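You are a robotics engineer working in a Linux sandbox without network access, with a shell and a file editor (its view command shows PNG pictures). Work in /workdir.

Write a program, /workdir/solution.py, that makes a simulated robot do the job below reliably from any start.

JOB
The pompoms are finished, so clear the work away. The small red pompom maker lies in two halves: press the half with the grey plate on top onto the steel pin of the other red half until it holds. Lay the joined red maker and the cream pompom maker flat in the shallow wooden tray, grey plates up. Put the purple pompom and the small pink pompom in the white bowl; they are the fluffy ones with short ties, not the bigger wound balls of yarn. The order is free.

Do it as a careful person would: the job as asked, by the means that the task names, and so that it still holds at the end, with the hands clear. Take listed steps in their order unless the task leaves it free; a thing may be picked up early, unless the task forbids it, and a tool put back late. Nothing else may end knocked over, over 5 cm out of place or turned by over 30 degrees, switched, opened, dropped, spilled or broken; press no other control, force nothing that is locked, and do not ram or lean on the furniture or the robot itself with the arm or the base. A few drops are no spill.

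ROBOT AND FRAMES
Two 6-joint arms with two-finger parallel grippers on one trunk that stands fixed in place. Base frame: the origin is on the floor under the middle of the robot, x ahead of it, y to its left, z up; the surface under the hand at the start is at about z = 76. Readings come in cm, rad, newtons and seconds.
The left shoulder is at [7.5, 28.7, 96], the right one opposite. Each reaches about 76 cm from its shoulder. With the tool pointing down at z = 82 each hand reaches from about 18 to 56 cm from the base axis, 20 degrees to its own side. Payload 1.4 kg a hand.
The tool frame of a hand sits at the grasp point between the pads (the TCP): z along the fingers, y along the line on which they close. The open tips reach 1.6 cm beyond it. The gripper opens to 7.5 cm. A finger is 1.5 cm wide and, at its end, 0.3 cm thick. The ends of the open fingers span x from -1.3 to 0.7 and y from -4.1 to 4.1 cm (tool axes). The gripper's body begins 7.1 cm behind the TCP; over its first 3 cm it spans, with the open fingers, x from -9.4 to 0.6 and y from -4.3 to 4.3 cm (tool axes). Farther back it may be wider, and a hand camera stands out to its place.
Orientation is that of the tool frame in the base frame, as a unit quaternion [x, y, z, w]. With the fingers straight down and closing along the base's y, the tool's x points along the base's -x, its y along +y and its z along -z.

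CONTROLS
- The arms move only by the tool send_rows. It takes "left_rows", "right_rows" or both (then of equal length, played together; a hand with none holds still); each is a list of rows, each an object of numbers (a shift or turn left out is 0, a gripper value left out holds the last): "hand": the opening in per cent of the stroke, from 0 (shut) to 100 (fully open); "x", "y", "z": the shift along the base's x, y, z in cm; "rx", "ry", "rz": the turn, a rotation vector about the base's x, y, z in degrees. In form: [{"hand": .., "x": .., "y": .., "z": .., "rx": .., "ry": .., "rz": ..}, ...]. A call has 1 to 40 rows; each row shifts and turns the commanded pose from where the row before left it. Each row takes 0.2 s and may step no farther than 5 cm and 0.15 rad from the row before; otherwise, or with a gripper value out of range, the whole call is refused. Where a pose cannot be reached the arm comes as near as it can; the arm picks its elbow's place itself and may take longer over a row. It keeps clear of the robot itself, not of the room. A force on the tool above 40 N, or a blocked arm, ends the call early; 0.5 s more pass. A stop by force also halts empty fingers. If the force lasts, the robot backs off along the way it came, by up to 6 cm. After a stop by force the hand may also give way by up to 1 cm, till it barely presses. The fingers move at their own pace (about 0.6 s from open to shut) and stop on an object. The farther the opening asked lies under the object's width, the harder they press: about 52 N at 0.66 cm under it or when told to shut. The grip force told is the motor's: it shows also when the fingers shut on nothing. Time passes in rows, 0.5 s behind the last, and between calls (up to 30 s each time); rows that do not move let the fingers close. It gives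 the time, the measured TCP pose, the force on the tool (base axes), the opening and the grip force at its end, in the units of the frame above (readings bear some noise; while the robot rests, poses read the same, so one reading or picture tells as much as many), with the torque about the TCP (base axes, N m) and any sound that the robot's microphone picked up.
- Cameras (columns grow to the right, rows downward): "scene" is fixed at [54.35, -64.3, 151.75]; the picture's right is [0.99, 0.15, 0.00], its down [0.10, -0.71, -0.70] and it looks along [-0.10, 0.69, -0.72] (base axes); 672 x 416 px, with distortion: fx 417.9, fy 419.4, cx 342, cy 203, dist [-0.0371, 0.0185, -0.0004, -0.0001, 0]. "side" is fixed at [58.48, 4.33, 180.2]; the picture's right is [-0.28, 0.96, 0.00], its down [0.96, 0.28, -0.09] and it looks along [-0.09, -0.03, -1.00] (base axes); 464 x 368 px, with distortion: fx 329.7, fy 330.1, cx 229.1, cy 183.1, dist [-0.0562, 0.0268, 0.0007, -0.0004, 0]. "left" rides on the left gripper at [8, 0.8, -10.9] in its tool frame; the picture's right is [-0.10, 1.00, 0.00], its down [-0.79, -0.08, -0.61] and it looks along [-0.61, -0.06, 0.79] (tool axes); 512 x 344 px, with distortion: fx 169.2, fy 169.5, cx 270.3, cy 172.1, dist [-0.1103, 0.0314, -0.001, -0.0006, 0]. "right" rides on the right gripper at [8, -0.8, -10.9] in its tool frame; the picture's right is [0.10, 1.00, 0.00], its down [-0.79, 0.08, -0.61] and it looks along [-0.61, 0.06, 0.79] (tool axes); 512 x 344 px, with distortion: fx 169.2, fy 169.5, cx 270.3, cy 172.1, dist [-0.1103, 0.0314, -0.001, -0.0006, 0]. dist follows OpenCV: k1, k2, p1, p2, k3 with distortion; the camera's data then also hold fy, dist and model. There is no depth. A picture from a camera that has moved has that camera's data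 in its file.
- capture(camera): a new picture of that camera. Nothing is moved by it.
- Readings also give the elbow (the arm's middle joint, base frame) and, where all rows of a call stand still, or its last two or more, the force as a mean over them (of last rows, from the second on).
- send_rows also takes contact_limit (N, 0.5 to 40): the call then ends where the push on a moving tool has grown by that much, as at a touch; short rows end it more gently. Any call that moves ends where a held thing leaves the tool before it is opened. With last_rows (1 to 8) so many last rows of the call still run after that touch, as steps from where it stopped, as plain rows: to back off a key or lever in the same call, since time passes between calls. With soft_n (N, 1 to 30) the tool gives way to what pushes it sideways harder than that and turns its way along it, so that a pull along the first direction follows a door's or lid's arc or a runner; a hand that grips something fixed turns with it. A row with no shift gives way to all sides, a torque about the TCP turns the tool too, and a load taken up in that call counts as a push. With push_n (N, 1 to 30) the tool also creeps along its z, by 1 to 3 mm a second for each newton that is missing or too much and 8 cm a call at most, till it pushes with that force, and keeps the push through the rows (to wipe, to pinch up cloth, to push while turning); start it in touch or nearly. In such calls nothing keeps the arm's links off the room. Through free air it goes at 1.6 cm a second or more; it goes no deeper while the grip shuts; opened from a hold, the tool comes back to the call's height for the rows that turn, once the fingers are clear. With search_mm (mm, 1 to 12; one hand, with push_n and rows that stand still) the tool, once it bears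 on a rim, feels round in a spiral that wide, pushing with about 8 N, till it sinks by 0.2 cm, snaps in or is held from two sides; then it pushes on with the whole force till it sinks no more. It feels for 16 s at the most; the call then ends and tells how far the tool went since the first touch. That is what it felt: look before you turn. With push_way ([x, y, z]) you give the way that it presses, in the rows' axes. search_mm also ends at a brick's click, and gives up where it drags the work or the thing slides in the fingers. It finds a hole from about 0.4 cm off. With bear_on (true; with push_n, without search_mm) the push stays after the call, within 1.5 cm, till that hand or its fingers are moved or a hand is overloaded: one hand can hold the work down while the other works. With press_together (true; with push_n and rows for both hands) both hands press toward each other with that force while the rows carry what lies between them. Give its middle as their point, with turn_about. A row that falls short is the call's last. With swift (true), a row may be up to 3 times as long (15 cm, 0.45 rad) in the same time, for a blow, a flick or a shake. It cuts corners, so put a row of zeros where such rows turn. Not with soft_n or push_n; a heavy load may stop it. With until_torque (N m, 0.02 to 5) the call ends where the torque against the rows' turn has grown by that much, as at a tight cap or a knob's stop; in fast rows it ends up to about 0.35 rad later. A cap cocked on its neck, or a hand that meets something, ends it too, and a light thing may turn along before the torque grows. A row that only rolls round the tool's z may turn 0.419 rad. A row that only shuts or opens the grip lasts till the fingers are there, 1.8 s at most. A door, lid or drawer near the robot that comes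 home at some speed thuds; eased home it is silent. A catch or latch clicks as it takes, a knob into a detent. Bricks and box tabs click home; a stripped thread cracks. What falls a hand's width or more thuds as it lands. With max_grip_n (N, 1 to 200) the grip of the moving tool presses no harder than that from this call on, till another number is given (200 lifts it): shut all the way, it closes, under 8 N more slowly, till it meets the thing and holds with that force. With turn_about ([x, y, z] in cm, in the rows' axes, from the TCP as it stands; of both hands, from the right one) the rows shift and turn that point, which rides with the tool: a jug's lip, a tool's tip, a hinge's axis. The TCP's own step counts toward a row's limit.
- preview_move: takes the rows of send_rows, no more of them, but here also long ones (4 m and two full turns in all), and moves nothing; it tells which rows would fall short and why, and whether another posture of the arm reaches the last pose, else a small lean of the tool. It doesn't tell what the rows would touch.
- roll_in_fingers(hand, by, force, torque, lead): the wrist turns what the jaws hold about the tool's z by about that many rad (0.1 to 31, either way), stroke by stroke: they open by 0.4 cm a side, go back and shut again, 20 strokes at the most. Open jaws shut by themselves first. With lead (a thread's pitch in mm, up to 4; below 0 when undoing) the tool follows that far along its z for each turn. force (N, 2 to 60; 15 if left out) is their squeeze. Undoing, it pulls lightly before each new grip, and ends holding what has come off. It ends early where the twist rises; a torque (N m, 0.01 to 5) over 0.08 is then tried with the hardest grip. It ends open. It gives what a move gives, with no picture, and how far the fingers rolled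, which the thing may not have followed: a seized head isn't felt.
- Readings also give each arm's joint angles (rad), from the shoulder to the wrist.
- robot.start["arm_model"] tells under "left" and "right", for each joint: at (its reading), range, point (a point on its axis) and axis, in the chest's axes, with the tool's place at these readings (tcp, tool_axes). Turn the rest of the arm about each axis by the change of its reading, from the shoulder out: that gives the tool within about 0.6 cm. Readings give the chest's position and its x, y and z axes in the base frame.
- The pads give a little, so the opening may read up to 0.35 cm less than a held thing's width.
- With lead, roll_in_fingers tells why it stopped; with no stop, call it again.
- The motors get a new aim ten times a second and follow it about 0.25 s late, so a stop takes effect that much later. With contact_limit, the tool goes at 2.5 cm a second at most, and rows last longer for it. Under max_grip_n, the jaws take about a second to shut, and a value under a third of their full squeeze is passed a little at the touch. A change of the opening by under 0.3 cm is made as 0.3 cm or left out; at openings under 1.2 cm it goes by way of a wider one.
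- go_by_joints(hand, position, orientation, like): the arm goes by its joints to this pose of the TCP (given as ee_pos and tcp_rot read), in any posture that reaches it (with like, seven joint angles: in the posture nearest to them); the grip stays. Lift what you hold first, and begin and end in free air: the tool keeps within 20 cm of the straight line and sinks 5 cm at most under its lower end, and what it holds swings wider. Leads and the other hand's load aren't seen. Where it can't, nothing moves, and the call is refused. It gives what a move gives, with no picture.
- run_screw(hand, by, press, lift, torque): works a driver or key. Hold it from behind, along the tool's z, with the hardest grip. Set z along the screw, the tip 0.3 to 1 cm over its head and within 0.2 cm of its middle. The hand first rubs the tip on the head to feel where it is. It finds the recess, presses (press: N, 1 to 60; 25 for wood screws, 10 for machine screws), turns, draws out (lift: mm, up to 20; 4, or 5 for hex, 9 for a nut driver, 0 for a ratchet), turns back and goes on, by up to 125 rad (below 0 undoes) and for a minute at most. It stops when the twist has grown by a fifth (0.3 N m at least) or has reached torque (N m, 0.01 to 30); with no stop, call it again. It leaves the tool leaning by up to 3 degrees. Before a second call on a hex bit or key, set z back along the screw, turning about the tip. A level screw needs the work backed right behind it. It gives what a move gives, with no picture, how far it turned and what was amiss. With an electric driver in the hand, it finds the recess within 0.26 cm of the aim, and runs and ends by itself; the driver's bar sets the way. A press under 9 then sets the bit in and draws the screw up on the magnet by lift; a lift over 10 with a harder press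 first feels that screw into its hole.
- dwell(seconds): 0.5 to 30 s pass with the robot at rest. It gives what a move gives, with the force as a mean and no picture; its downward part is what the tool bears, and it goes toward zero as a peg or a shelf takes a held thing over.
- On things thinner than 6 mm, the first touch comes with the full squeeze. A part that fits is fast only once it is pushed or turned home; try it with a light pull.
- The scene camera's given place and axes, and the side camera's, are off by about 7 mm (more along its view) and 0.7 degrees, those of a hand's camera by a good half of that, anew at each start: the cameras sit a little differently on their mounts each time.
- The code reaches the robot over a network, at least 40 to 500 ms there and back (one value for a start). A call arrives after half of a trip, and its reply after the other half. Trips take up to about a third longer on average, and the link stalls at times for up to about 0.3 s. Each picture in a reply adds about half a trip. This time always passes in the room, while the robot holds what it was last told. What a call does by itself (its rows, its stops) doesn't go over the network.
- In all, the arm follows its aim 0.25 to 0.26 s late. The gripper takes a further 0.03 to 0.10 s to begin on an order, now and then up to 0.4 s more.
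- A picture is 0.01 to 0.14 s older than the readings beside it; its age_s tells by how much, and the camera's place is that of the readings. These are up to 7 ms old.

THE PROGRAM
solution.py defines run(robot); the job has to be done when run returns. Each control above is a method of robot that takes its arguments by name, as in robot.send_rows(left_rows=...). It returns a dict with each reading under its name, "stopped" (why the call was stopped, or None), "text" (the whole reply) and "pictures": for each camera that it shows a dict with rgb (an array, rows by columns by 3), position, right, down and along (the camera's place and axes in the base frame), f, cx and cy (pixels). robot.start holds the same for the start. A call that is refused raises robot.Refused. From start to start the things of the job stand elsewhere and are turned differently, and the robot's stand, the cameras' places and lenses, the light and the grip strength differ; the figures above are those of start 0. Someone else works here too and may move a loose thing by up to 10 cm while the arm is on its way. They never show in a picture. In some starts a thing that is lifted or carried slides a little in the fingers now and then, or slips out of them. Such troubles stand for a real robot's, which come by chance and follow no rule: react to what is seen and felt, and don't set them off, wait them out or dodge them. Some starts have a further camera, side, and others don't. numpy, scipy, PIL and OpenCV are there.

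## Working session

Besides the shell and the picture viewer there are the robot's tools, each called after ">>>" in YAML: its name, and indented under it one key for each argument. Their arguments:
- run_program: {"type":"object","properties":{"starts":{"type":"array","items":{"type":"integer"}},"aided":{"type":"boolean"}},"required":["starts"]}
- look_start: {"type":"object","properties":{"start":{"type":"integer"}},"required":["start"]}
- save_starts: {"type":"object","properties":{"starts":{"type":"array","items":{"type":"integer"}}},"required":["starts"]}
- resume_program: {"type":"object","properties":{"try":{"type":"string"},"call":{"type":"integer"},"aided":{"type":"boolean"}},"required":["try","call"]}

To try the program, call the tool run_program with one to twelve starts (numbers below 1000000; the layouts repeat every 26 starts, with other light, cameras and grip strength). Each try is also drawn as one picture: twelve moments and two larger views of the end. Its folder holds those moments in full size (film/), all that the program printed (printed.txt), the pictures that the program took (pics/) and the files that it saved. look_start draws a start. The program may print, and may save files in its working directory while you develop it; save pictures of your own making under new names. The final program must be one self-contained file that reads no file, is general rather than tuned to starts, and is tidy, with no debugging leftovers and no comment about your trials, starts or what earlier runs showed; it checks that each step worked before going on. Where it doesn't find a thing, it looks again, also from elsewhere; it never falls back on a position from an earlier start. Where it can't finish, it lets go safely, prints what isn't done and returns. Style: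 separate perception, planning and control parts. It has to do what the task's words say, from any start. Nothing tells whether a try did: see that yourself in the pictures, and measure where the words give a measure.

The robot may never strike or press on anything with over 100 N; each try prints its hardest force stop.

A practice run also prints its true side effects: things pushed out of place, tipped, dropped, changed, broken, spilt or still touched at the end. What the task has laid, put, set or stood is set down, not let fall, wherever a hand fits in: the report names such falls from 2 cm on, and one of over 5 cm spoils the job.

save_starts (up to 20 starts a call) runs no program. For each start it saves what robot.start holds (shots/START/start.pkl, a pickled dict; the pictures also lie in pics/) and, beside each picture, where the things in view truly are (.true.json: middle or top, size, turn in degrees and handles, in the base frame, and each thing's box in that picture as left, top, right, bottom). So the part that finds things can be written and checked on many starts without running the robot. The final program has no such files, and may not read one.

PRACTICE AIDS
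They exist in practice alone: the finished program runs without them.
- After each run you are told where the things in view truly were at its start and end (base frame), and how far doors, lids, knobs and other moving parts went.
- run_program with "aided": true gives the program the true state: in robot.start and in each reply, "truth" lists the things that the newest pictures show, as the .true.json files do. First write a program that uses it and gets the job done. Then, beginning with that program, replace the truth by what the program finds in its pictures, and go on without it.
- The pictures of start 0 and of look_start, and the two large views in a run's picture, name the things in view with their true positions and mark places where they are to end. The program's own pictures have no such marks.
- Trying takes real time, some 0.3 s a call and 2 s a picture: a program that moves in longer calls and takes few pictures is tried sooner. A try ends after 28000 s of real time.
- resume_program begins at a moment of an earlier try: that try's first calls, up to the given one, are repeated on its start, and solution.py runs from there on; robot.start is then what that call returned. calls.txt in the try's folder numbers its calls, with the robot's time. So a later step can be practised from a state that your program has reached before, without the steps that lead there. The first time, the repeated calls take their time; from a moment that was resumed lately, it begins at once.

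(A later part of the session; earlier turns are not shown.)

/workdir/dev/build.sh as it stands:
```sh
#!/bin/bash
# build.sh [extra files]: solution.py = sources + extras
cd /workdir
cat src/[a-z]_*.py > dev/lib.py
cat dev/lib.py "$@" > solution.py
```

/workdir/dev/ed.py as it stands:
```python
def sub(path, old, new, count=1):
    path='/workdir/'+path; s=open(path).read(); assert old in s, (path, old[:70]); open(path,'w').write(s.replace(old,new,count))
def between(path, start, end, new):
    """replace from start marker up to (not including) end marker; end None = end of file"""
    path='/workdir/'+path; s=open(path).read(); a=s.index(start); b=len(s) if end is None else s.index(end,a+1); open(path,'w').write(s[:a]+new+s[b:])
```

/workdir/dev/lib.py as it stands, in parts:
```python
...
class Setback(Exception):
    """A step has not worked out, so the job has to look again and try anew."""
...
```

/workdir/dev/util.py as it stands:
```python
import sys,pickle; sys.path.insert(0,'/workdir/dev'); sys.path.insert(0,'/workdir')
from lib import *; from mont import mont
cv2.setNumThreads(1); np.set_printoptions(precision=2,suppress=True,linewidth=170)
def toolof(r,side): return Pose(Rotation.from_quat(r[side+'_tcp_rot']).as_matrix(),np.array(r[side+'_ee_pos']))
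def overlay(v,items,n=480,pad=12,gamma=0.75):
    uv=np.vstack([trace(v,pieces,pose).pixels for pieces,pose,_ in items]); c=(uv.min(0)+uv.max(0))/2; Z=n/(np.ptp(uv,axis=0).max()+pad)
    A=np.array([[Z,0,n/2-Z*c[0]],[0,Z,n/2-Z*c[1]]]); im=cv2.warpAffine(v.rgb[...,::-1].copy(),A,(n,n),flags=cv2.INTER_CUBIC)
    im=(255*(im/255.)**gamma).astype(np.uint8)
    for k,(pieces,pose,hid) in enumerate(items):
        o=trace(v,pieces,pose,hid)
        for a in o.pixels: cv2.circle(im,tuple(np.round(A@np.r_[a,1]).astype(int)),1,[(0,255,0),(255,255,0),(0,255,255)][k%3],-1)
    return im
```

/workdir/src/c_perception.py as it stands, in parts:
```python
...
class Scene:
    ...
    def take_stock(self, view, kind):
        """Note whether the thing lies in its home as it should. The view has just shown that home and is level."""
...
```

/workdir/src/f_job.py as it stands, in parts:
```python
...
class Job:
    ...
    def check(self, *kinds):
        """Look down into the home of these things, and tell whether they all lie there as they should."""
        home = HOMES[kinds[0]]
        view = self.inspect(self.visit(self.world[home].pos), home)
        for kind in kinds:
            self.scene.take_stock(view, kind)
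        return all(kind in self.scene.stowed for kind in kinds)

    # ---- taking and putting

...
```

```bash
cd /workdir && cat src/a_geometry.py src/b_shapes.py dev/trace.py
```

```text
"""Clear the pompom work away: join the red maker, lay both makers in the tray, put both pompoms in the bowl.

The parts are geometry, shapes, perception, planning, control and the job itself. Lengths are in cm, angles in rad.
"""
import itertools
from collections import Counter, defaultdict
from contextlib import suppress
from dataclasses import dataclass
from functools import partial

import cv2
import numpy as np
from scipy.spatial.transform import Rotation

TABLE_Z = 76.0
UP = np.array([0.0, 0.0, 1.0])
SIDES = ("right", "left")


# ======================================================================================================== geometry

def rotation(vector):
    return cv2.Rodrigues(np.asarray(vector, float))[0]


def rotation_vector(matrix):
    return Rotation.from_matrix(matrix).as_rotvec()


def wrap(angle, period=2 * np.pi):
    return (angle + period / 2) % period - period / 2


def length(vector):
    return np.linalg.norm(vector, axis=-1)


def heading(vector):
    return np.arctan2(vector[..., 1], vector[..., 0])


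def along(angle):
    return np.array([np.cos(angle), np.sin(angle), 0.0])


def uprighting(normal):
    """The least rotation that turns the normal straight up."""
    axis = np.cross(normal, UP)
    return rotation(axis * np.arctan2(length(axis), normal[2]) / (length(axis) + 1e-12))


@dataclass(frozen=True)
class Pose:
    rot: np.ndarray
    pos: np.ndarray

    @staticmethod
    def flat(x, y, z, yaw=0.0):
        return Pose(rotation(yaw * UP), np.array([x, y, z], float))

    def __call__(self, points):
        return np.asarray(points, float) @ self.rot.T + self.pos

    def __matmul__(self, other):
        return Pose(self.rot @ other.rot, self(other.pos))

    def inverse(self):
        return Pose(self.rot.T, -self.rot.T @ self.pos)

    def shifted(self, step):
        return Pose(self.rot, self.pos + step)

    def turned(self, matrix, about=None):
        about = self.pos if about is None else about
        return Pose(matrix @ self.rot, about + matrix @ (self.pos - about))

    @property
    def normal(self):
        return self.rot[:, 2]

    @property
    def yaw(self):
        return heading(self.rot[:, 0])

    @property
    def tilt(self):
        return np.arccos(np.clip(self.rot[2, 2], -1, 1))


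def apart(one, other):
    return length((one.pos - other.pos)[:2])


# ========================================================================================================== shapes
# A thing's outline is that of a few convex pieces. Its frame stands on the table under its middle, x along its length.

MARK = -1

# How a picture's channels (brightness, red minus green, blue minus green, yellowness) drop outward across an edge.
RED_EDGE = (0, 7, 0, 0)
NOT_RED_EDGE = (0, -7, 0, 0)
GREY_EDGE = (0, -6, 6, 0)
GREY_ON_RED = (0, -8, 4, 0)
CREAM_EDGE = (0, -20, 3, 0)
GREY_ON_CREAM = (0, 0, 14, 0)
PURPLE_EDGE = (-1, 0, 1.5, -2)
PINK_EDGE = (0, 5, 2, 0)
WHITE_EDGE = (1, -5, 5, 0)
WHITE_RIM_EDGE = (4, -3, 3, 0)
YELLOW_EDGE = (0, 0, 0, 20)
DARK_EDGE = (-7, 0, 0, 0)
BRIGHT_EDGE = (6.5, 0, 0, 0)
SHADED_EDGE = (-4, 0, 0, 0)


@dataclass(frozen=True)
class Piece:
    """Pieces of one layer merge and hide those of lower layers; a mark hides nothing and is hidden by nothing."""
    points: np.ndarray
    layer: int
    edge: tuple
    edge_on_lower: tuple = None

    def moved(self, pose):
        return Piece(pose(self.points), self.layer, self.edge, self.edge_on_lower)


@dataclass(frozen=True)
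class Strips:
    """Long flat faces, as points on their edges: each with the point across the face, its run, facing and edge."""
    points: np.ndarray
    across: np.ndarray
    runs: np.ndarray
    facings: np.ndarray
    edges: np.ndarray


def circle(radius, z, x=0.0, y=0.0, count=24):
    angles = np.arange(count) * 2 * np.pi / count
    return np.c_[x + radius * np.cos(angles), y + radius * np.sin(angles), np.full(count, z)]


def lathe(profile, x=0.0, count=24):
    return np.vstack([circle(radius, z, x, 0.0, count) for radius, z in profile])


def prism(corners, *heights):
    return np.array([[x, y, z] for x, y in corners for z in heights], float)


def rectangle(half_x, half_y):
    return [(half_x, half_y), (-half_x, half_y), (-half_x, -half_y), (half_x, -half_y)]


def both_ends(points):
    return [points, points * [-1, -1, 1]]


def ball(radius, centre_z):
    rings = [(radius * np.cos(a), centre_z + radius * np.sin(a)) for a in np.linspace(-1.5, 1.5, 15)]
    return lathe(rings, count=32)


@dataclass(frozen=True)
class MakerSize:
    ring: float
    hinge: float
    disc: float
    bar: float
    hole: float
    hole_at: float
    logo: float


RED_SIZE = MakerSize(ring=2.28, hinge=3.25, disc=1.68, bar=0.54, hole=0.24, hole_at=1.19, logo=0.27)
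CREAM_SIZE = MakerSize(ring=3.28, hinge=4.25, disc=2.42, bar=0.56, hole=0.36, hole_at=1.72, logo=0.38)
HALF_HEIGHT = 1.6
JOINED_LIFT = 1.7
PIN_TOP = 2.6


def arch_solids(size):
    """The coloured parts of a half that lies on its plate."""
    ring, hinge = size.ring, size.hinge
    solids = [lathe([(ring, 0.79), (ring, 1.3), (ring - 0.1, 1.44), (ring - 0.35, 1.55), (ring - 0.7, 1.6)], count=64)]
    solids += both_ends(prism([(ring - 0.3, -0.3), (ring - 0.3, 0.3), (hinge, -0.3), (hinge, 0.3)], 0.24, 1.46))
    solids += both_ends(lathe([(0.49, 0.22), (0.49, 1.5)], hinge))
    tab = [(hinge + 0.35, 0.35), (hinge + 0.35, 0.5), (hinge + 1.03, 0.65), (hinge + 1.03, 0.79)]
    return solids + both_ends(prism(tab, 0.32, 1.46))


def lower_half(size, edge):
    return [Piece(solid, 0, edge) for solid in arch_solids(size)]


def upper_half(size, edge, plate_on_arch, lift=0.0):
    bar = [(size.bar, 0.0), (size.bar, 0.29)]
    plate = [lathe([(size.disc, 0.04), (size.disc, 0.08)], count=48),
             np.vstack([lathe(bar, size.hinge), lathe(bar, -size.hinge)])]
    hole_angles = [side * np.pi / 2 + step * 0.694 for side in (1, -1) for step in (-1, 0, 1)]
    pieces = lower_half(size, edge) + [Piece(solid, 1, GREY_EDGE, plate_on_arch) for solid in plate]
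    pieces += [Piece(circle(size.hole, 0.04, *size.hole_at * along(a)[:2]), MARK, DARK_EDGE) for a in hole_angles]
    pieces.append(Piece(circle(size.logo, 0.0), MARK, BRIGHT_EDGE))
    mirror = Pose(np.diag([1.0, 1.0, -1.0]), (HALF_HEIGHT + lift) * UP)
    return [piece.moved(mirror) for piece in pieces]


def pin_half():
    marks = [circle(0.87, 1.39, count=32)] + both_ends(circle(0.19, 1.48, RED_SIZE.hinge))
    return lower_half(RED_SIZE, RED_EDGE) + [Piece(mark, MARK, NOT_RED_EDGE) for mark in marks]


def whole_maker(size, edge, plate_on_arch):
    return lower_half(size, edge) + upper_half(size, edge, plate_on_arch, JOINED_LIFT)


def tray_strips():
    """The rim and the inner and outer walls of the tray."""
    outer, inner = (prism(rectangle(*half_size), 0.0) for half_size in (TRAY_OUTER, TRAY_INNER))
    rows = []
    for a, b in zip(range(4), (1, 2, 3, 0)):
        run = (outer[b] - outer[a]) / length(outer[b] - outer[a])
        outward = np.cross(run, UP)
        for share in np.linspace(0.06, 0.94, int(length(outer[b] - outer[a]))):
            outside, inside = (corners[a] + share * (corners[b] - corners[a]) for corners in (outer, inner))
            outside_top, inside_top = outside + TRAY_HEIGHT * UP, inside + TRAY_HEIGHT * UP
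            for one, other, facing, edge in [(outside_top, inside_top, UP, BRIGHT_EDGE),
                                             (outside_top, outside, outward, YELLOW_EDGE),
                                             (inside_top, inside + TRAY_FLOOR * UP, -outward, YELLOW_EDGE)]:
                rows += [(one, other, run, facing, edge), (other, one, run, facing, edge)]
    return Strips(*(np.array(column, float) for column in zip(*rows)))


@dataclass(frozen=True, eq=False)
class Kind:
    """A sort of thing. Swatches pair a colour with points that show it; confined colours end at its outline.

    It is gripped at grip_height, grip_depth behind the fingertips. A close look has to match it by least_score.
    """
    name: str
    form: str
    shape: object
    swatches: list
    radius: float
    height: float
    half_length: float = 0.0
    grip_height: float = 0.0
    grip_depth: float = 0.0
    confined: tuple = ()
    least_score: float = 0.45

    @property
    def middle(self):
        return self.grip_height * UP


def pompom(colour, radius, centre_z, edge):
    return Kind(f"{colour} pompom", "pompom", [Piece(ball(radius, centre_z), 0, edge)],
                [(colour, circle(radius / 2, centre_z))], radius, centre_z + radius,
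                grip_height=centre_z, grip_depth=1.6, confined=(colour,), least_score=0.3)


TRAY_OUTER, TRAY_INNER, TRAY_FLOOR, TRAY_HEIGHT = np.array([13.0, 8.5]), np.array([12.4, 7.9]), 0.4, 3.0
BOWL_OUTSIDE = np.array([(3.0, 0.0), (4.6, 1.0), (6.1, 2.7), (7.1, 4.8), (7.5, 6.8)])
BOWL_INSIDE = np.array([(2.7, 0.8), (4.4, 1.5), (5.7, 2.9), (6.7, 4.9), (7.1, 6.8)])
BOWL_RIM = circle(*BOWL_OUTSIDE[-1], count=48)

PIN_HALF = Kind("red half with the pin", "maker", pin_half(), [("red", circle(1.55, 1.5))],
                radius=2.28, height=PIN_TOP, half_length=4.4, grip_height=1.05, grip_depth=0.7)
PLATE_HALF = Kind("red half with the grey plate", "maker", upper_half(RED_SIZE, RED_EDGE, GREY_ON_RED),
                  [("grey", circle(0.6, 1.6))],
                  radius=2.28, height=1.6, half_length=4.4, grip_height=0.6, grip_depth=0.45)
RED_MAKER = Kind("red maker", "maker", whole_maker(RED_SIZE, RED_EDGE, GREY_ON_RED), [("grey", circle(0.6, 3.3))],
                 radius=2.28, height=3.3, half_length=4.4, grip_height=1.6, grip_depth=1.15)
CREAM_MAKER = Kind("cream maker", "maker", whole_maker(CREAM_SIZE, CREAM_EDGE, GREY_ON_CREAM),
                   [("grey", circle(1.0, 3.3))], radius=3.28, height=3.3, half_length=5.4,
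                   grip_height=1.6, grip_depth=1.15, confined=("grey", "orange"), least_score=0.35)
PURPLE_POMPOM = pompom("purple", 3.15, 2.6, PURPLE_EDGE)
PINK_POMPOM = pompom("pink", 2.25, 2.0, PINK_EDGE)
BOWL = Kind("white bowl", "bowl",
            [Piece(lathe(BOWL_OUTSIDE, count=48), 0, WHITE_EDGE), Piece(BOWL_RIM, MARK, WHITE_RIM_EDGE)],
            [("grey", circle(6.0, 6.8))], radius=7.5, height=6.8, least_score=0.55)
TRAY = Kind("wooden tray", "tray", tray_strips(), [("pale", circle(5.0, 1.5))],
            radius=TRAY_OUTER[1], height=TRAY_HEIGHT, half_length=TRAY_OUTER[0], least_score=0.55)
HOMES = {RED_MAKER: TRAY, CREAM_MAKER: TRAY, PURPLE_POMPOM: BOWL, PINK_POMPOM: BOWL}

# The hand, in its tool frame. A finger's sections are (z, least x, thickness); its straight edge lies at FINGER_EDGE.
FULL_OPENING = 7.5
FINGER_EDGE = 0.6
FINGER_SECTIONS = [(1.6, -0.6, 0.22), (0.0, -2.05, 0.5), (-1.0, -2.7, 0.68), (-2.0, -3.4, 1.08), (-4.0, -6.0, 1.93),
                   (-5.5, -9.4, 2.6)]
CAMERA_BOX = np.array([8.7, 0.0, -12.0])


def finger_solids(opening, sections=FINGER_SECTIONS):
    solids = []
    for side, pair in itertools.product((1, -1), zip(sections, sections[1:])):
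        solids.append(np.array([[x, side * (opening / 2 + y), z] for z, least, thickness in pair
                                for x in (least, FINGER_EDGE) for y in (0.0, thickness)]))
    return solids


def hand_solids(opening):
    return finger_solids(opening) + [prism([(-9.4, -5.0), (-9.4, 5.0), (0.8, -5.0), (0.8, 5.0)], -5.2, -10.0)]




# ---------------------------------------------------------------- dev tracing
import pickle, time, traceback, sys
np.set_printoptions(precision=2, suppress=True, linewidth=200)
LOG = []; TRUTH = {}; CALLS = [0]; TRACE = open('trace.txt', 'w')
def say(*a): print(*a, file=TRACE, flush=True)
def _truth(r):
    for t in r.get('truth') or []:
        n = t['name']; k = None
        if n == 'pompom maker' and t['size'][0] < 8: k = 'pin'
        elif n == 'pompom maker half' and t['size'][0] < 8: k = 'half'
        elif n == 'pompom maker half' and t['size'][0] < 10.5: k = 'cream'
        elif n == 'wooden tray' and 'centre' in t: k = 'tray'
        elif n == 'bowl': k = 'bowl'
        elif n == 'pompom':
            c = np.array(t['corners']); k = 'purple' if np.linalg.norm(c[0] - c[2]) > 5.4 else 'pink'
        if k: TRUTH[k] = t
KEY = {PIN_HALF: 'pin', PLATE_HALF: 'half', RED_MAKER: 'pin', CREAM_MAKER: 'cream', TRAY: 'tray', BOWL: 'bowl', PURPLE_POMPOM: 'purple', PINK_POMPOM: 'pink'}
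SHORT = {**KEY, RED_MAKER: 'red'}
def _tp(kind):
    t = TRUTH.get(KEY[kind])
    return np.array(t.get('centre', t.get('top'))) if t else None
def _te(kind, pose):
    t = _tp(kind)
    return '' if t is None else f'err {(pose.pos - t)[:2].round(1)}'
class Spy:
    def __init__(s, robot): s.r = robot; s.start = robot.start; s.Refused = robot.Refused
    def capture(s, camera):
        r = s.r.capture(camera=camera); CALLS[0] += 1; TRUTH.clear() if camera != 'side' else None; _truth(r)
        LOG.append(dict(call=CALLS[0], camera=camera, picture=r['pictures'][camera], truth=dict(TRUTH))); return r
    def send_rows(s, **kw):
        r = s.r.send_rows(**kw); CALLS[0] += 1
        extra = [l for l in r['text'].split('\n') if l and not l.startswith(('left_', 'right_', 'chest', 'time_s', 'left joints', 'right joints', 'truth', 'stops so far'))]
        if extra: say(f'   #{CALLS[0]} TEXT', [e[:260] for e in extra])
        return r
    def go_by_joints(s, **kw):
        try: r = s.r.go_by_joints(**kw)
        except Exception as e: say('   GO REFUSED', str(e)[:200]); raise
        CALLS[0] += 1; say(f'   #{CALLS[0]} GO', kw['position'], r[kw['hand'] + '_ee_pos'], r['stopped']); return r
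    def __getattr__(s, n): return getattr(s.r, n)
def _wrap(owner, name, after):
    f = getattr(owner, name) if isinstance(owner, type) else owner[name]
    def g(*a, **k):
        out = f(*a, **k); after(out, *a, **k); return out
    setattr(owner, name, g) if isinstance(owner, type) else owner.__setitem__(name, g)
MOVES = open('moves.txt', 'w')
def _sent(arm, what):
    r = arm.reading; s = arm.side
    print(CALLS[0], s[0], what, 'pos', arm.pose.pos, 'lag', arm.lag, np.degrees(rotation_vector(arm.pose.rot @ arm.command.rot.T)).round(1), 'F', r[s + '_contact_force'], 'w', arm.opening, r[s + '_grip_force'], 't', r['time_s'], file=MOVES, flush=True)
def _caller():
    f = sys._getframe(3); n = []
    while f and len(n) < 2:
        if f.f_code.co_name not in ('g', 'nudge', '<lambda>'): n.append(f.f_code.co_name)
        f = f.f_back
    return '<'.join(n)
_wrap(Arm, 'follow', lambda o, arm, p, stride: _sent(arm, _caller()))
_wrap(Arm, 'open', lambda o, arm, *a: _sent(arm, 'open'))
_wrap(Arm, 'look', lambda v, arm: LOG[-1].update(tool=(v.tool.rot, v.tool.pos), mount=(arm.mount.rot, arm.mount.pos), wood=arm.wood, opening=arm.opening, load=arm.load and SHORT[arm.load], hold=arm.hold and (arm.hold.rot, arm.hold.pos), world={SHORT[k]: (p.rot, p.pos) for k, p in JOB[0].world.items()}))
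G = globals(); JOB = []
def _at(): return f'   #{CALLS[0]} p{len(LOG)-1}'
def _near(o, v, kind, e, *a):
    if sys._getframe(3).f_code.co_name == 'sight_neighbours': return
    say(_at(), 'see', SHORT[kind], 'NONE' if o is None else f'{o.score:.2f} s{o.seen_share:.1f} {o.pose.pos} d {(o.pose.pos - e.pos).round(1)} tilt {np.degrees(rotation_vector(o.turn))[:2].round(1)} {_te(kind, o.pose)}')
_wrap(G, 'find_near', _near)
_correct = Scene.correct
def _corr(sc, kind, pose):
    if sys._getframe(1).f_code.co_name == 'sight_neighbours' and length(pose.pos - sc.world[kind].pos) > 1.5: say(_at(), 'nb ', SHORT[kind], f'{pose.pos} d {(pose.pos - sc.world[kind].pos).round(1)} {_te(kind, pose)}')
    _correct(sc, kind, pose)
Scene.correct = _corr
def _hold(o, v, kind, h):
    if o is None or length(o.pos - h.pos) > 0.01: say(_at(), 'hold', SHORT[kind], 'NONE' if o is None else f'{o.inverse().pos} d {o.inverse().pos - h.inverse().pos} turn {np.degrees(rotation_vector(o.rot.T @ h.rot)).round(1)}')
_wrap(G, 'find_hold', _hold)
def _beneath(m, v, pin, plate):
    rel = m.pose.inverse() @ plate; t = (_tp(PLATE_HALF) - _tp(PIN_HALF)) if 'pin' in TRUTH and 'half' in TRUTH else None
    say(_at(), f'beneath {m.score:.2f} rel {m.pose.rot @ rel.pos} tilt {np.degrees(rel.tilt):.1f} toolz {v.tool.pos[2]:.2f} true {t}')
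_wrap(G, 'find_beneath', _beneath)
def _hangs(o, view, pin, plate, snapped):
    joined = plate @ Pose.flat(0, 0, -JOINED_LIFT)
    say(_at(), 'hangs', o, 'table %.2f' % share_at(view, view.project(pin(lathe([(1.2, 1.5), (1.6, 1.5), (2.0, 1.5)]))), "red", cover(view, RED_MAKER, joined), unseen=-1), 'true', (_tp(PLATE_HALF) - _tp(PIN_HALF)) if 'pin' in TRUTH and 'half' in TRUTH else None)
_wrap(G, 'hangs_on', _hangs)
_wrap(G, 'find_in_bowl', lambda o, v, kind, b: say(_at(), 'inbowl', SHORT[kind], o and f'{(o.pos - b.pos).round(1)} {_te(kind, o)}'))
_wrap(Scene, 'survey', lambda o, sc, pics: say(f'#{CALLS[0]} p{len(LOG)-1} SURVEY', ' '.join(f'{SHORT[k]}:' + ('MISSING' if k in o else f'{sc.world[k].pos[:2].round(1)}' + ('' if _tp(k) is None else f'e{length((sc.world[k].pos - _tp(k))[:2]):.1f}')) for k in [TRAY, BOWL] + sc.loose), {n: sc.camera_error(n)[:2].round(1).tolist() for n in pics}))
_wrap(Scene, 'discover', lambda o, sc, v, kind: say(_at(), 'discover', SHORT[kind], o and sc.world[kind].pos))
_wrap(G, 'choose_errand', lambda o, r, w, kind, *b: say('ERRAND', SHORT[kind], o and (SHORT[o.kind], 'relay' if o.taker else 'direct')))
_wrap(G, 'choose_onward', lambda o, *a: say('ONWARD', 'relay' if o.taker else 'direct'))
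_wrap(Job, 'hover_over', lambda o, job, e: say(f'   #{CALLS[0]} grasp', o[0].side, f'lean {np.degrees(np.arccos(-o[1].rot[2, 2])):.0f} az {np.degrees(heading((job.world[e.kind] @ o[1]).rot[:, 1])) - 90:.0f}'))
_wrap(Job, 'carry', lambda o, job, arm, e: say(f'   #{CALLS[0]} place {o.berth.pos} cost {o.cost:.1f} lean {np.degrees(np.arccos(-o.tool.rot[2, 2])):.0f}'))
_wrap(Job, 'thread', lambda o, job, arm: say(f'   #{CALLS[0]} threaded {o} {(job.world[PIN_HALF].inverse() @ arm.load_pose).pos}'))
_wrap(Job, 'check', lambda o, job, *k: say(f'   #{CALLS[0]} CHECK', [SHORT[x] for x in k], o))
_wrap(Arm, 'shut', lambda o, arm, f: say(f'   #{CALLS[0]} shut w {arm.opening} F {arm.reading[arm.side + "_grip_force"]}'))
_wrap(Arm, 'lower', lambda o, arm, t, **k: (o or length(arm.pose.pos - t.pos) > 0.35) and say(f'   #{CALLS[0]} lowered, borne {o} off {arm.pose.pos - t.pos} lag {arm.lag[2]:.1f}'))
_wrap(Arm, 'press_down', lambda o, arm, f: say(f'   #{CALLS[0]} pressed snap={o} z {arm.pose.pos[2]}'))
_wrap(Job, '__init__', lambda o, job, r: JOB.append(job))
_si = Setback.__init__
def _setback(self, *a): _si(self, *a); say(f'   #{CALLS[0]} SETBACK', *a)
Setback.__init__ = _setback
_run = run
def run(robot):
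    t0 = time.process_time()
    try: _run(Spy(robot))
    except Exception: traceback.print_exc(file=sys.stdout)
    finally: pickle.dump(LOG, open('log.pkl', 'wb')); print('calls', CALLS[0], 'pictures', len(LOG), 'time', max(a.reading['time_s'] for a in JOB[0].arms.values()) if JOB else 0, 'cpu %.0f' % (time.process_time() - t0))
```

```bash
cd /workdir && sed -n 298,368p src/c_perception.py; cat dev/t22.py | head -50
```

```text
        seen &= hull.distance(pixels) > 1
    return colour_share(view.sample(pixels[seen]), colour).mean() if seen.any() else unseen


def colour_fit(view, kind, pose, hidden_by=()):
    """Whether the thing's colours are where they belong."""
    return np.prod([ramp(share_at(view, view.project(pose(points)), colour, hidden_by), 0.15, 0.55)
                    for colour, points in kind.swatches])


def confinement(view, kind, pose, hidden_by=()):
    """Whether the thing's colours end where it ends, unlike those of a bigger thing."""
    outline = trace(view, kind.shape, pose, hidden_by)
    beyond = outline.pixels + outline.normals * (0.4 * view.scale(pose.pos) + 0.8)
    return np.prod([ramp(share_at(view, beyond, colour, [*hidden_by, *cover(view, kind, pose)], 0.0), 0.6, 0.2)
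                    for colour in kind.confined])


def match_resting(view, kind, guess, yaws, hidden_by=(), wary=False):
    """The thing at about the guessed place. A wary match also rules out bigger things of the same colours."""
    fills_picture = kind in (TRAY, BOWL) and view.tool is not None
    if fills_picture:
        start, reaches = guess, (30, 24, 18, 12, 8, 5, 3, 2)
    else:
        start = align_roughly(view, kind, guess, 1.5, yaws, hidden_by)
        wide = np.clip(0.55 * view.scale(start.pos), 2.5, 8.0)
        reaches = (wide, 0.75 * wide + 0.5, 0.4 * wide + 1.2, 2.0, 2.0)
    roughness = 0.3 if kind.form == "pompom" else 0.12
    match = fit_outline(view, kind.shape, start, resting_prior(view, start), reaches, hidden_by, roughness)
    raw = match.pose
    turn = uprighting(raw.normal)
    level = raw.turned(turn, None if view.tool is None else view.tool.pos)
    plausible = ramp(raw.tilt, 0.3, 0.18) * np.interp(level.pos[2] - TABLE_Z, [-3.3, -2.3, 2.8, 3.8], [0, 1, 1, 0])
    seen_enough = ramp(match.seen_share, *((0.3, 0.9) if view.tool is None else (0.12, 0.35)))
    score = match.score * colour_fit(view, kind, raw, hidden_by) * seen_enough * plausible
    if wary:
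        score *= confinement(view, kind, raw, hidden_by)
    if fills_picture:
        score *= np.interp(match.weakest, [0.0, 0.35], [0.4, 1.0])
    yaw = 0.0 if kind.half_length == 0 else guess.yaw + wrap(level.yaw - guess.yaw, np.pi)
    return Sighting(Pose.flat(*level.pos, yaw), float(score), match.seen_share, turn)


class TopView:
    """A picture laid out flat, at some height over the part of the table that the arms can reach."""
    STEP = 0.3
    GRID = np.moveaxis(np.mgrid[12:84:STEP, -62:62:STEP], 0, -1)

    def __init__(self, view, height):
        self.points = np.dstack([self.GRID, np.full(self.GRID.shape[:2], TABLE_Z + height)])
        pixels = view.project(self.points)
        sight = self.points - view.camera.pos
        fine_enough = length(sight) < view.lens[0, 0] / 2.2
        self.seen = (view.shows(pixels) & (sight @ view.camera.normal > 1) & fine_enough).astype(np.float32)
        self.channels = view.sample(pixels)

    def mean_in_ring(self, values, inner, outer):
        half = int(outer / self.STEP) + 1
        distance = self.STEP * length(np.moveaxis(np.mgrid[-half:half + 1, -half:half + 1], 0, -1))
        kernel = ((distance >= inner) & (distance <= outer)).astype(np.float32)
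        total = cv2.filter2D((values * self.seen).astype(np.float32), -1, kernel, borderType=cv2.BORDER_CONSTANT)
        seen = cv2.filter2D(self.seen, -1, kernel, borderType=cv2.BORDER_CONSTANT)
        return total / np.maximum(seen, 0.6 * kernel.sum())

    def peaks(self, response, least, apart, count):
        response, found = response.copy(), []
        while len(found) < count and response.max() > least:
            found.append(np.unravel_index(response.argmax(), response.shape))
            response[length(self.GRID - self.GRID[found[-1]]) < apart] = 0
        return found

from util import *
import time
from t5 import world_of
SH={PIN_HALF:'pin',PLATE_HALF:'half',RED_MAKER:'red',CREAM_MAKER:'cream',PURPLE_POMPOM:'purple',PINK_POMPOM:'pink'}
def one(s):
    st=pickle.load(open(f'/workdir/shots/{s}/start.pkl','rb')); reaches={side:Reach(st,side) for side in SIDES}; W=world_of(s); out=[]; t0=time.time()
    lean=lambda x:np.degrees(np.arccos(-x.rot[2,2])); bare=lambda p:1.0
    for kind in [PLATE_HALF,CREAM_MAKER,PURPLE_POMPOM,PINK_POMPOM]:
        for n in range(3):
            e=choose_errand(reaches,W,kind,bare,[])
            if e is None: out.append('NONE '+SH[kind]); break
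            t=e.plan(reaches,W); p=plan_placement(reaches[t.side],W,e.kind,t.hold,e.berths(W))
            sl=lambda x:reaches[t.side].slack(*stack([x]))[0]
            txt=f'{SH[e.kind]}{"~" if e.taker else ""} {t.side[0]}{t.cost:4.1f} l{lean(t.hold):.0f}/{lean(p.tool):.0f} s{sl(W[e.kind]@t.hold):.1f}/{sl(p.tool):.1f}'
            if kind.form=='pompom' and not e.taker: txt+=f' z{p.berth.pos[2]-76:.1f}'
            out.append(txt); W[e.kind]=p.berth
            if kind.form=='pompom' and not e.taker: W[kind]=Pose.flat(*p.berth.pos[:2],rest_height(W,kind,p.berth.pos))
            if e.kind is PLATE_HALF and not e.taker:
                hold=Pose.flat(0,0,JOINED_LIFT)@t.hold; W.pop(PLATE_HALF); W[RED_MAKER]=W.pop(PIN_HALF)
                o=choose_onward(reaches,t.side,W,RED_MAKER,hold,bare); p=plan_placement(reaches[t.side],W,RED_MAKER,hold,o.berths(W)); W[RED_MAKER]=p.berth
                out.append(f'red{"~" if o.taker else ""} {p.cost:.1f}')
                if o.taker:
                    e2=choose_errand(reaches,W,RED_MAKER,bare,[]); t=e2.plan(reaches,W); W[RED_MAKER]=t.berth; out.append(f'red{"~" if e2.taker else ""} {t.side[0]}{t.cost:.1f}')
            if not e.taker: break
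    return f'{s:2d} '+' | '.join(out)+f' {time.time()-t0:.0f}s'
if __name__=='__main__':
    from multiprocessing import Pool
    print('\n'.join(Pool(2).map(one,range(26))))
```

```bash
cd /workdir/dev && python3 - <<'EOF'
from ed import *
sub('/workdir/src/f_job.py','''            self.scene.take_stock(view, kind)
        return all(''','''            self.scene.take_stock(view, kind)
        if any(kind not in self.scene.things for kind in kinds):
            raise Setback("the red halves have come apart")
        return all(''')
EOF
cd /workdir && dev/build.sh dev/trace.py && time python3 dev/t22.py; grep -h "see red" runs/017*/trace.txt runs/013*/trace.txt | head -30
```

```text
 0 pin~ l 2.2 l28/28 s3.8/4.8 | half r 0.0 l0/0 s4.1/8.0 | red~ 0.7 | red l0.0 | cream r 6.4 l46/46 s2.3/5.9 | purple r12.1 l56/46 s2.5/3.7 z0.8 | pink~ l 1.8 l20/0 s3.6/6.0 | pink r 9.6 l0/35 s9.6/3.5 z3.3 11s
 1 half r 0.0 l0/0 s5.9/10.6 | red~ 0.5 | red l0.0 | cream r 6.0 l46/46 s3.9/3.6 | purple r 9.5 l50/41 s2.0/3.8 z1.4 | pink r11.0 l46/35 s2.3/4.0 z3.2 7s
 2 half r 0.0 l0/0 s5.4/13.2 | red 0.0 | cream r 1.4 l20/20 s3.4/13.8 | purple r 6.5 l35/20 s5.8/4.1 z1.4 | pink r 9.9 l41/20 s4.5/8.2 z2.7 7s
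 3 half r 0.0 l0/0 s5.7/9.0 | red~ 0.7 | red l0.0 | cream r 3.0 l35/35 s3.9/4.8 | purple r 9.6 l41/46 s3.4/3.5 z2.0 | pink r10.3 l41/35 s4.5/3.5 z3.3 6s
 4 half r 2.7 l10/10 s13.4/4.0 | red~ 0.6 | red l0.0 | cream l 3.3 l28/28 s3.5/6.7 | purple r 7.1 l50/28 s2.9/4.2 z0.8 | pink~ l 1.2 l0/0 s3.7/10.3 | pink r 5.5 l0/20 s9.1/5.1 z2.7 16s
 5 half r 0.0 l0/0 s3.6/10.3 | red~ 0.1 | red l0.0 | cream l 3.9 l35/35 s4.1/5.4 | purple r 8.5 l46/35 s3.3/5.6 z2.0 | pink r 8.3 l46/20 s3.0/3.5 z2.7 9s
 6 half r 0.0 l0/0 s4.1/9.4 | red~ 0.2 | red l0.0 | cream r 7.3 l46/46 s2.3/2.4 | purple r10.9 l56/35 s2.5/3.9 z0.8 | pink~ l 1.5 l20/0 s3.6/10.9 | pink r 7.4 l15/28 s3.6/4.0 z3.2 12s
 7 half r 2.5 l10/10 s11.2/6.3 | red~ 1.1 | red l0.0 | cream r 3.9 l41/41 s3.7/3.2 | purple r 7.5 l41/28 s3.4/5.3 z1.4 | pink r 6.9 l41/20 s4.5/5.8 z2.7 9s
 8 half r 0.0 l0/0 s5.9/5.7 | red~ 0.5 | red l0.0 | cream r 5.7 l46/46 s3.9/3.1 | purple r 9.5 l50/41 s2.0/3.7 z1.4 | pink~ l 2.3 l28/0 s5.3/6.0 | pink r 9.0 l0/35 s9.1/5.5 z3.3 10s
 9 pin~ l 2.6 l28/28 s4.3/14.2 | half r 0.0 l0/0 s5.9/8.2 | red~ 0.1 | red l0.0 | cream l 7.8 l46/46 s2.2/8.5 | purple r13.4 l50/56 s2.0/2.5 z2.0 | pink r15.6 l46/53 s2.4/3.7 z5.1 9s
10 pin~ r 1.4 l20/20 s6.5/17.0 | half r 0.0 l0/0 s3.6/8.0 | red 2.4 | cream l 3.9 l35/35 s4.1/8.2 | purple r 9.9 l46/46 s3.3/3.7 z2.0 | pink r10.8 l46/35 s3.0/3.7 z3.3 9s
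11 half r 0.0 l0/0 s4.1/10.9 | red~ 0.5 | red l0.0 | cream l 6.8 l46/46 s4.3/7.8 | purple r11.0 l56/41 s2.5/4.1 z0.8 | pink r13.2 l53/35 s2.1/5.8 z2.7 8s
12 half r 0.0 l0/0 s5.9/10.8 | red~ 0.5 | red l0.0 | cream r 5.5 l46/46 s4.0/3.7 | purple r10.4 l50/46 s2.0/4.1 z1.4 | pink r11.2 l46/35 s2.4/4.0 z3.3 8s
13 half r 5.7 l0/0 s8.3/9.9 | red 0.0 | cream r 7.9 l46/46 s3.5/8.5 | purple r10.8 l56/28 s2.5/4.5 z0.8 | pink~ l 1.8 l20/0 s3.6/6.0 | pink r 5.5 l0/20 s9.2/5.5 z2.7 11s
14 half r 0.0 l0/0 s3.6/7.1 | red~ 0.3 | red l0.0 | cream l 3.9 l35/35 s4.1/6.6 | purple r 7.8 l46/28 s3.3/5.2 z1.4 | pink r 7.5 l46/20 s3.0/5.9 z2.7 10s
15 half r 0.0 l0/0 s3.6/7.7 | red~ 0.5 | red l0.0 | cream l 3.9 l35/35 s4.1/3.9 | purple r 7.8 l46/28 s3.3/5.9 z1.4 | pink r 7.5 l46/20 s3.0/6.7 z2.7 10s
16 half r 0.0 l0/0 s3.6/11.3 | red~ 0.3 | red l0.0 | cream l 3.9 l35/35 s4.1/4.8 | purple r 7.2 l46/20 s3.3/5.0 z1.4 | pink r 7.6 l46/20 s3.0/9.1 z2.7 10s
17 half r 0.0 l0/0 s13.1/9.2 | red~ 0.2 | red l0.0 | cream l 0.7 l15/15 s3.7/9.9 | purple r 7.7 l41/28 s4.0/3.7 z1.4 | pink r 7.8 l46/20 s2.8/4.4 z2.7 11s
18 half r 0.0 l0/0 s4.1/8.1 | red~ 0.2 | red l0.0 | cream r 6.5 l46/46 s2.3/7.9 | purple r14.1 l56/53 s2.5/2.8 z1.4 | pink r16.6 l53/50 s2.1/4.8 z4.5 8s
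19 half r 0.0 l0/0 s3.6/6.7 | red~ 0.3 | red l0.0 | cream l 3.9 l35/35 s4.1/4.4 | purple r 9.1 l46/41 s3.3/3.9 z2.0 | pink r10.2 l46/35 s3.0/4.4 z3.2 9s
20 half r 2.8 l10/10 s11.2/4.0 | red~ 0.8 | red l0.0 | cream r 3.0 l35/35 s3.9/5.8 | purple r 6.9 l41/20 s3.4/4.9 z1.4 | pink r 6.9 l41/20 s4.5/8.4 z2.7 9s
21 half r 0.1 l0/0 s3.6/4.2 | red~ 0.9 | red l0.0 | cream l 3.9 l35/35 s4.1/6.0 | purple r 7.9 l46/28 s3.3/4.4 z1.4 | pink r 7.5 l46/20 s3.0/5.1 z2.7 11s
22 half r 0.0 l0/0 s5.5/8.6 | red 0.0 | cream r 1.8 l28/28 s4.1/5.0 | purple r 6.4 l35/20 s5.8/5.4 z1.4 | pink r 6.4 l35/20 s4.6/8.8 z2.7 9s
23 half r 0.0 l0/0 s5.7/6.9 | red 1.0 | cream r 3.4 l41/41 s3.7/3.6 | purple r10.6 l41/46 s3.4/2.5 z2.0 | pink r11.6 l41/41 s4.5/4.9 z3.9 7s
24 half r 0.0 l0/0 s3.6/9.1 | red 0.3 | cream l 3.9 l35/35 s4.1/5.4 | purple r10.0 l46/46 s3.3/3.6 z2.0 | pink r10.9 l46/35 s3.0/3.6 z3.3 7s
25 half~ r 7.7 l41/41 s10.5/11.6 | half l 0.0 l0/0 s6.3/11.9 | red 0.0 | cream l 3.3 l28/28 s3.5/6.6 | purple r 6.8 l50/20 s2.9/5.0 z0.8 | pink l 9.3 l10/53 s5.4/3.4 z3.2 10s
   #715 p73 see red 0.84 s1.0 [30.74 16.6  75.98] d [-0.  0.  0.] tilt [-0.  -0.3] err [ 0.1 -0.1]
   #917 p102 see red 0.84 s1.0 [30.75 16.57 75.96] d [ 0. -0. -0.] tilt [-0.1 -0.2] 
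   #99 p15 see red 0.72 s1.0 [36.99  4.66 75.92] d [ 0.4 -1.9 -0.1] tilt [0.5 1.1] 
   #104 p16 see red 0.70 s1.0 [36.91  4.53 75.95] d [-0.1 -0.1  0. ] tilt [ 0.6 -0. ] 
   #146 p20 see red 0.76 s1.0 [34.48 37.99 75.91] d [ 0.  0. -0.] tilt [0.1 0.1] 
   #318 p45 see red 0.77 s1.0 [34.54 37.84 75.96] d [-0.   0.   0.1] tilt [ 0.1 -0. ] 
   #97 p14 see red 0.79 s1.0 [42.59  2.89 75.96] d [ 0.5  0.3 -0. ] tilt [-3.6 -3.3] 
   #101 p15 see red 0.79 s1.0 [42.8   2.93 75.72] d [ 0.2  0.  -0.2] tilt [-0.9 -0.7] 
   #159 p19 see red 0.76 s1.0 [43.55 31.63 75.76] d [ 0. -0. -0.] tilt [ 0.3 -0. ] 
   #346 p45 see red 0.76 s1.0 [43.54 31.65 75.76] d [-0.  -0.1 -0. ] tilt [0.  0.1] 
   #94 p14 see red 0.76 s1.0 [33.35  0.85 75.84] d [-0.2 -1.3 -0.2] tilt [0.8 0.7] 
   #98 p15 see red 0.73 s1.0 [33.45  0.68 75.73] d [ 0.1 -0.2 -0.1] tilt [-0.  -0.2] 
   #142 p19 see red 0.71 s1.0 [34.97 31.55 75.84] d [-0.  0.  0.] tilt [0.3 0.1] 
   #389 p56 see red 0.73 s1.0 [34.95 31.52 75.83] d [-0. -0.  0.] tilt [0.2 0.1] 
   #126 p17 see red 0.78 s1.0 [30.43 -3.4  75.84] d [ 0.4  0.  -0.2] tilt [-1.4 -0.4] 
   #130 p18 see red 0.80 s1.0 [30.67 -3.45 75.87] d [ 0.2 -0.   0. ] tilt [-0.3 -1.3] 
   #173 p22 see red 0.85 s1.0 [30.07 26.43 75.97] d [ 0.  0. -0.] tilt [0.4 0.1] 
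   #368 p49 see red 0.85 s1.0 [30.04 26.36 76.03] d [ 0.  -0.   0.1] tilt [0.2 0. ] 
   #147 p22 see red 0.85 s1.0 [29.94 17.69 76.  ] d [-0. -0.  0.] tilt [ 0.1 -0.4] err [ 0.2 -0. ]
   #1252 p232 see red 0.85 s1.0 [29.79 17.66 76.11] d [-0.1 -0.   0. ] tilt [ 0.1 -0.1] err [-0. -0.]
   #93 p13 see red 0.75 s1.0 [33.35 -0.28 75.9 ] d [-0.   0.8 -0.1] tilt [-1.9 -1.5] 
   #97 p14 see red 0.76 s1.0 [33.47 -0.36 75.76] d [ 0.1 -0.1 -0.1] tilt [-1.4  0.6] 
   #145 p18 see red 0.75 s1.0 [42.77 40.62 75.75] d [-0. -0.  0.] tilt [0.2 0.1] 
   #382 p51 see red 0.75 s1.0 [42.78 40.7  75.74] d [-0.  0. -0.] tilt [0.1 0.1] err [ 0.3 -0.1]
   #90 p14 see red 0.78 s1.0 [32.61 -1.68 75.89] d [-0.4 -0.4 -0.1] tilt [3. 1.] err [-0.6 -0.8]
   #94 p15 see red 0.81 s1.0 [32.71 -1.98 75.79] d [ 0.1 -0.3 -0.1] tilt [-0.3 -0.2] err [-0.5 -1.1]
   #96 p16 see red 0.80 s1.0 [32.71 -1.95 75.77] d [ 0.  0. -0.] tilt [-0.1 -0.4] err [-0.5 -1.1]
   #139 p20 see red 0.87 s1.0 [33.52 26.61 76.15] d [-0. -0.  0.] tilt [ 0.3 -0.2] err [ 0.1 -0.6]
   #316 p46 see red 0.88 s1.0 [33.49 26.34 76.18] d [0. 0. 0.] tilt [ 0.2 -0.4] err [ 0.1 -0.9]
   #106 p15 see red 0.74 s1.0 [ 39.74 -11.9   75.61] d [ 0.2  1.  -0.4] tilt [-2.7  1.5] Traceback (most recent call last):
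  File "<stdin>", line 2, in <module>
  File "/workdir/dev/ed.py", line 2, in sub
    path='/workdir/'+path; s=open(path).read(); assert old in s, (path, old[:70]); open(path,'w').write(s.replace(old,new,count))
                             ~~~~^^^^^^
FileNotFoundError: [Errno 2] No such file or directory: '/workdir//workdir/src/f_job.py'

real	2m1.554s
user	3m54.297s
sys	0m6.186s
```

```bash
cd /workdir/dev && python3 - <<'EOF'
from ed import *
sub('src/f_job.py','''            self.scene.take_stock(view, kind)
        return all(''','''            self.scene.take_stock(view, kind)
        if any(kind not in self.scene.things for kind in kinds):
            raise Setback("the red halves have come apart")
        return all(''')
EOF
cd /workdir && dev/build.sh dev/trace.py
```

```text
(no output)
```

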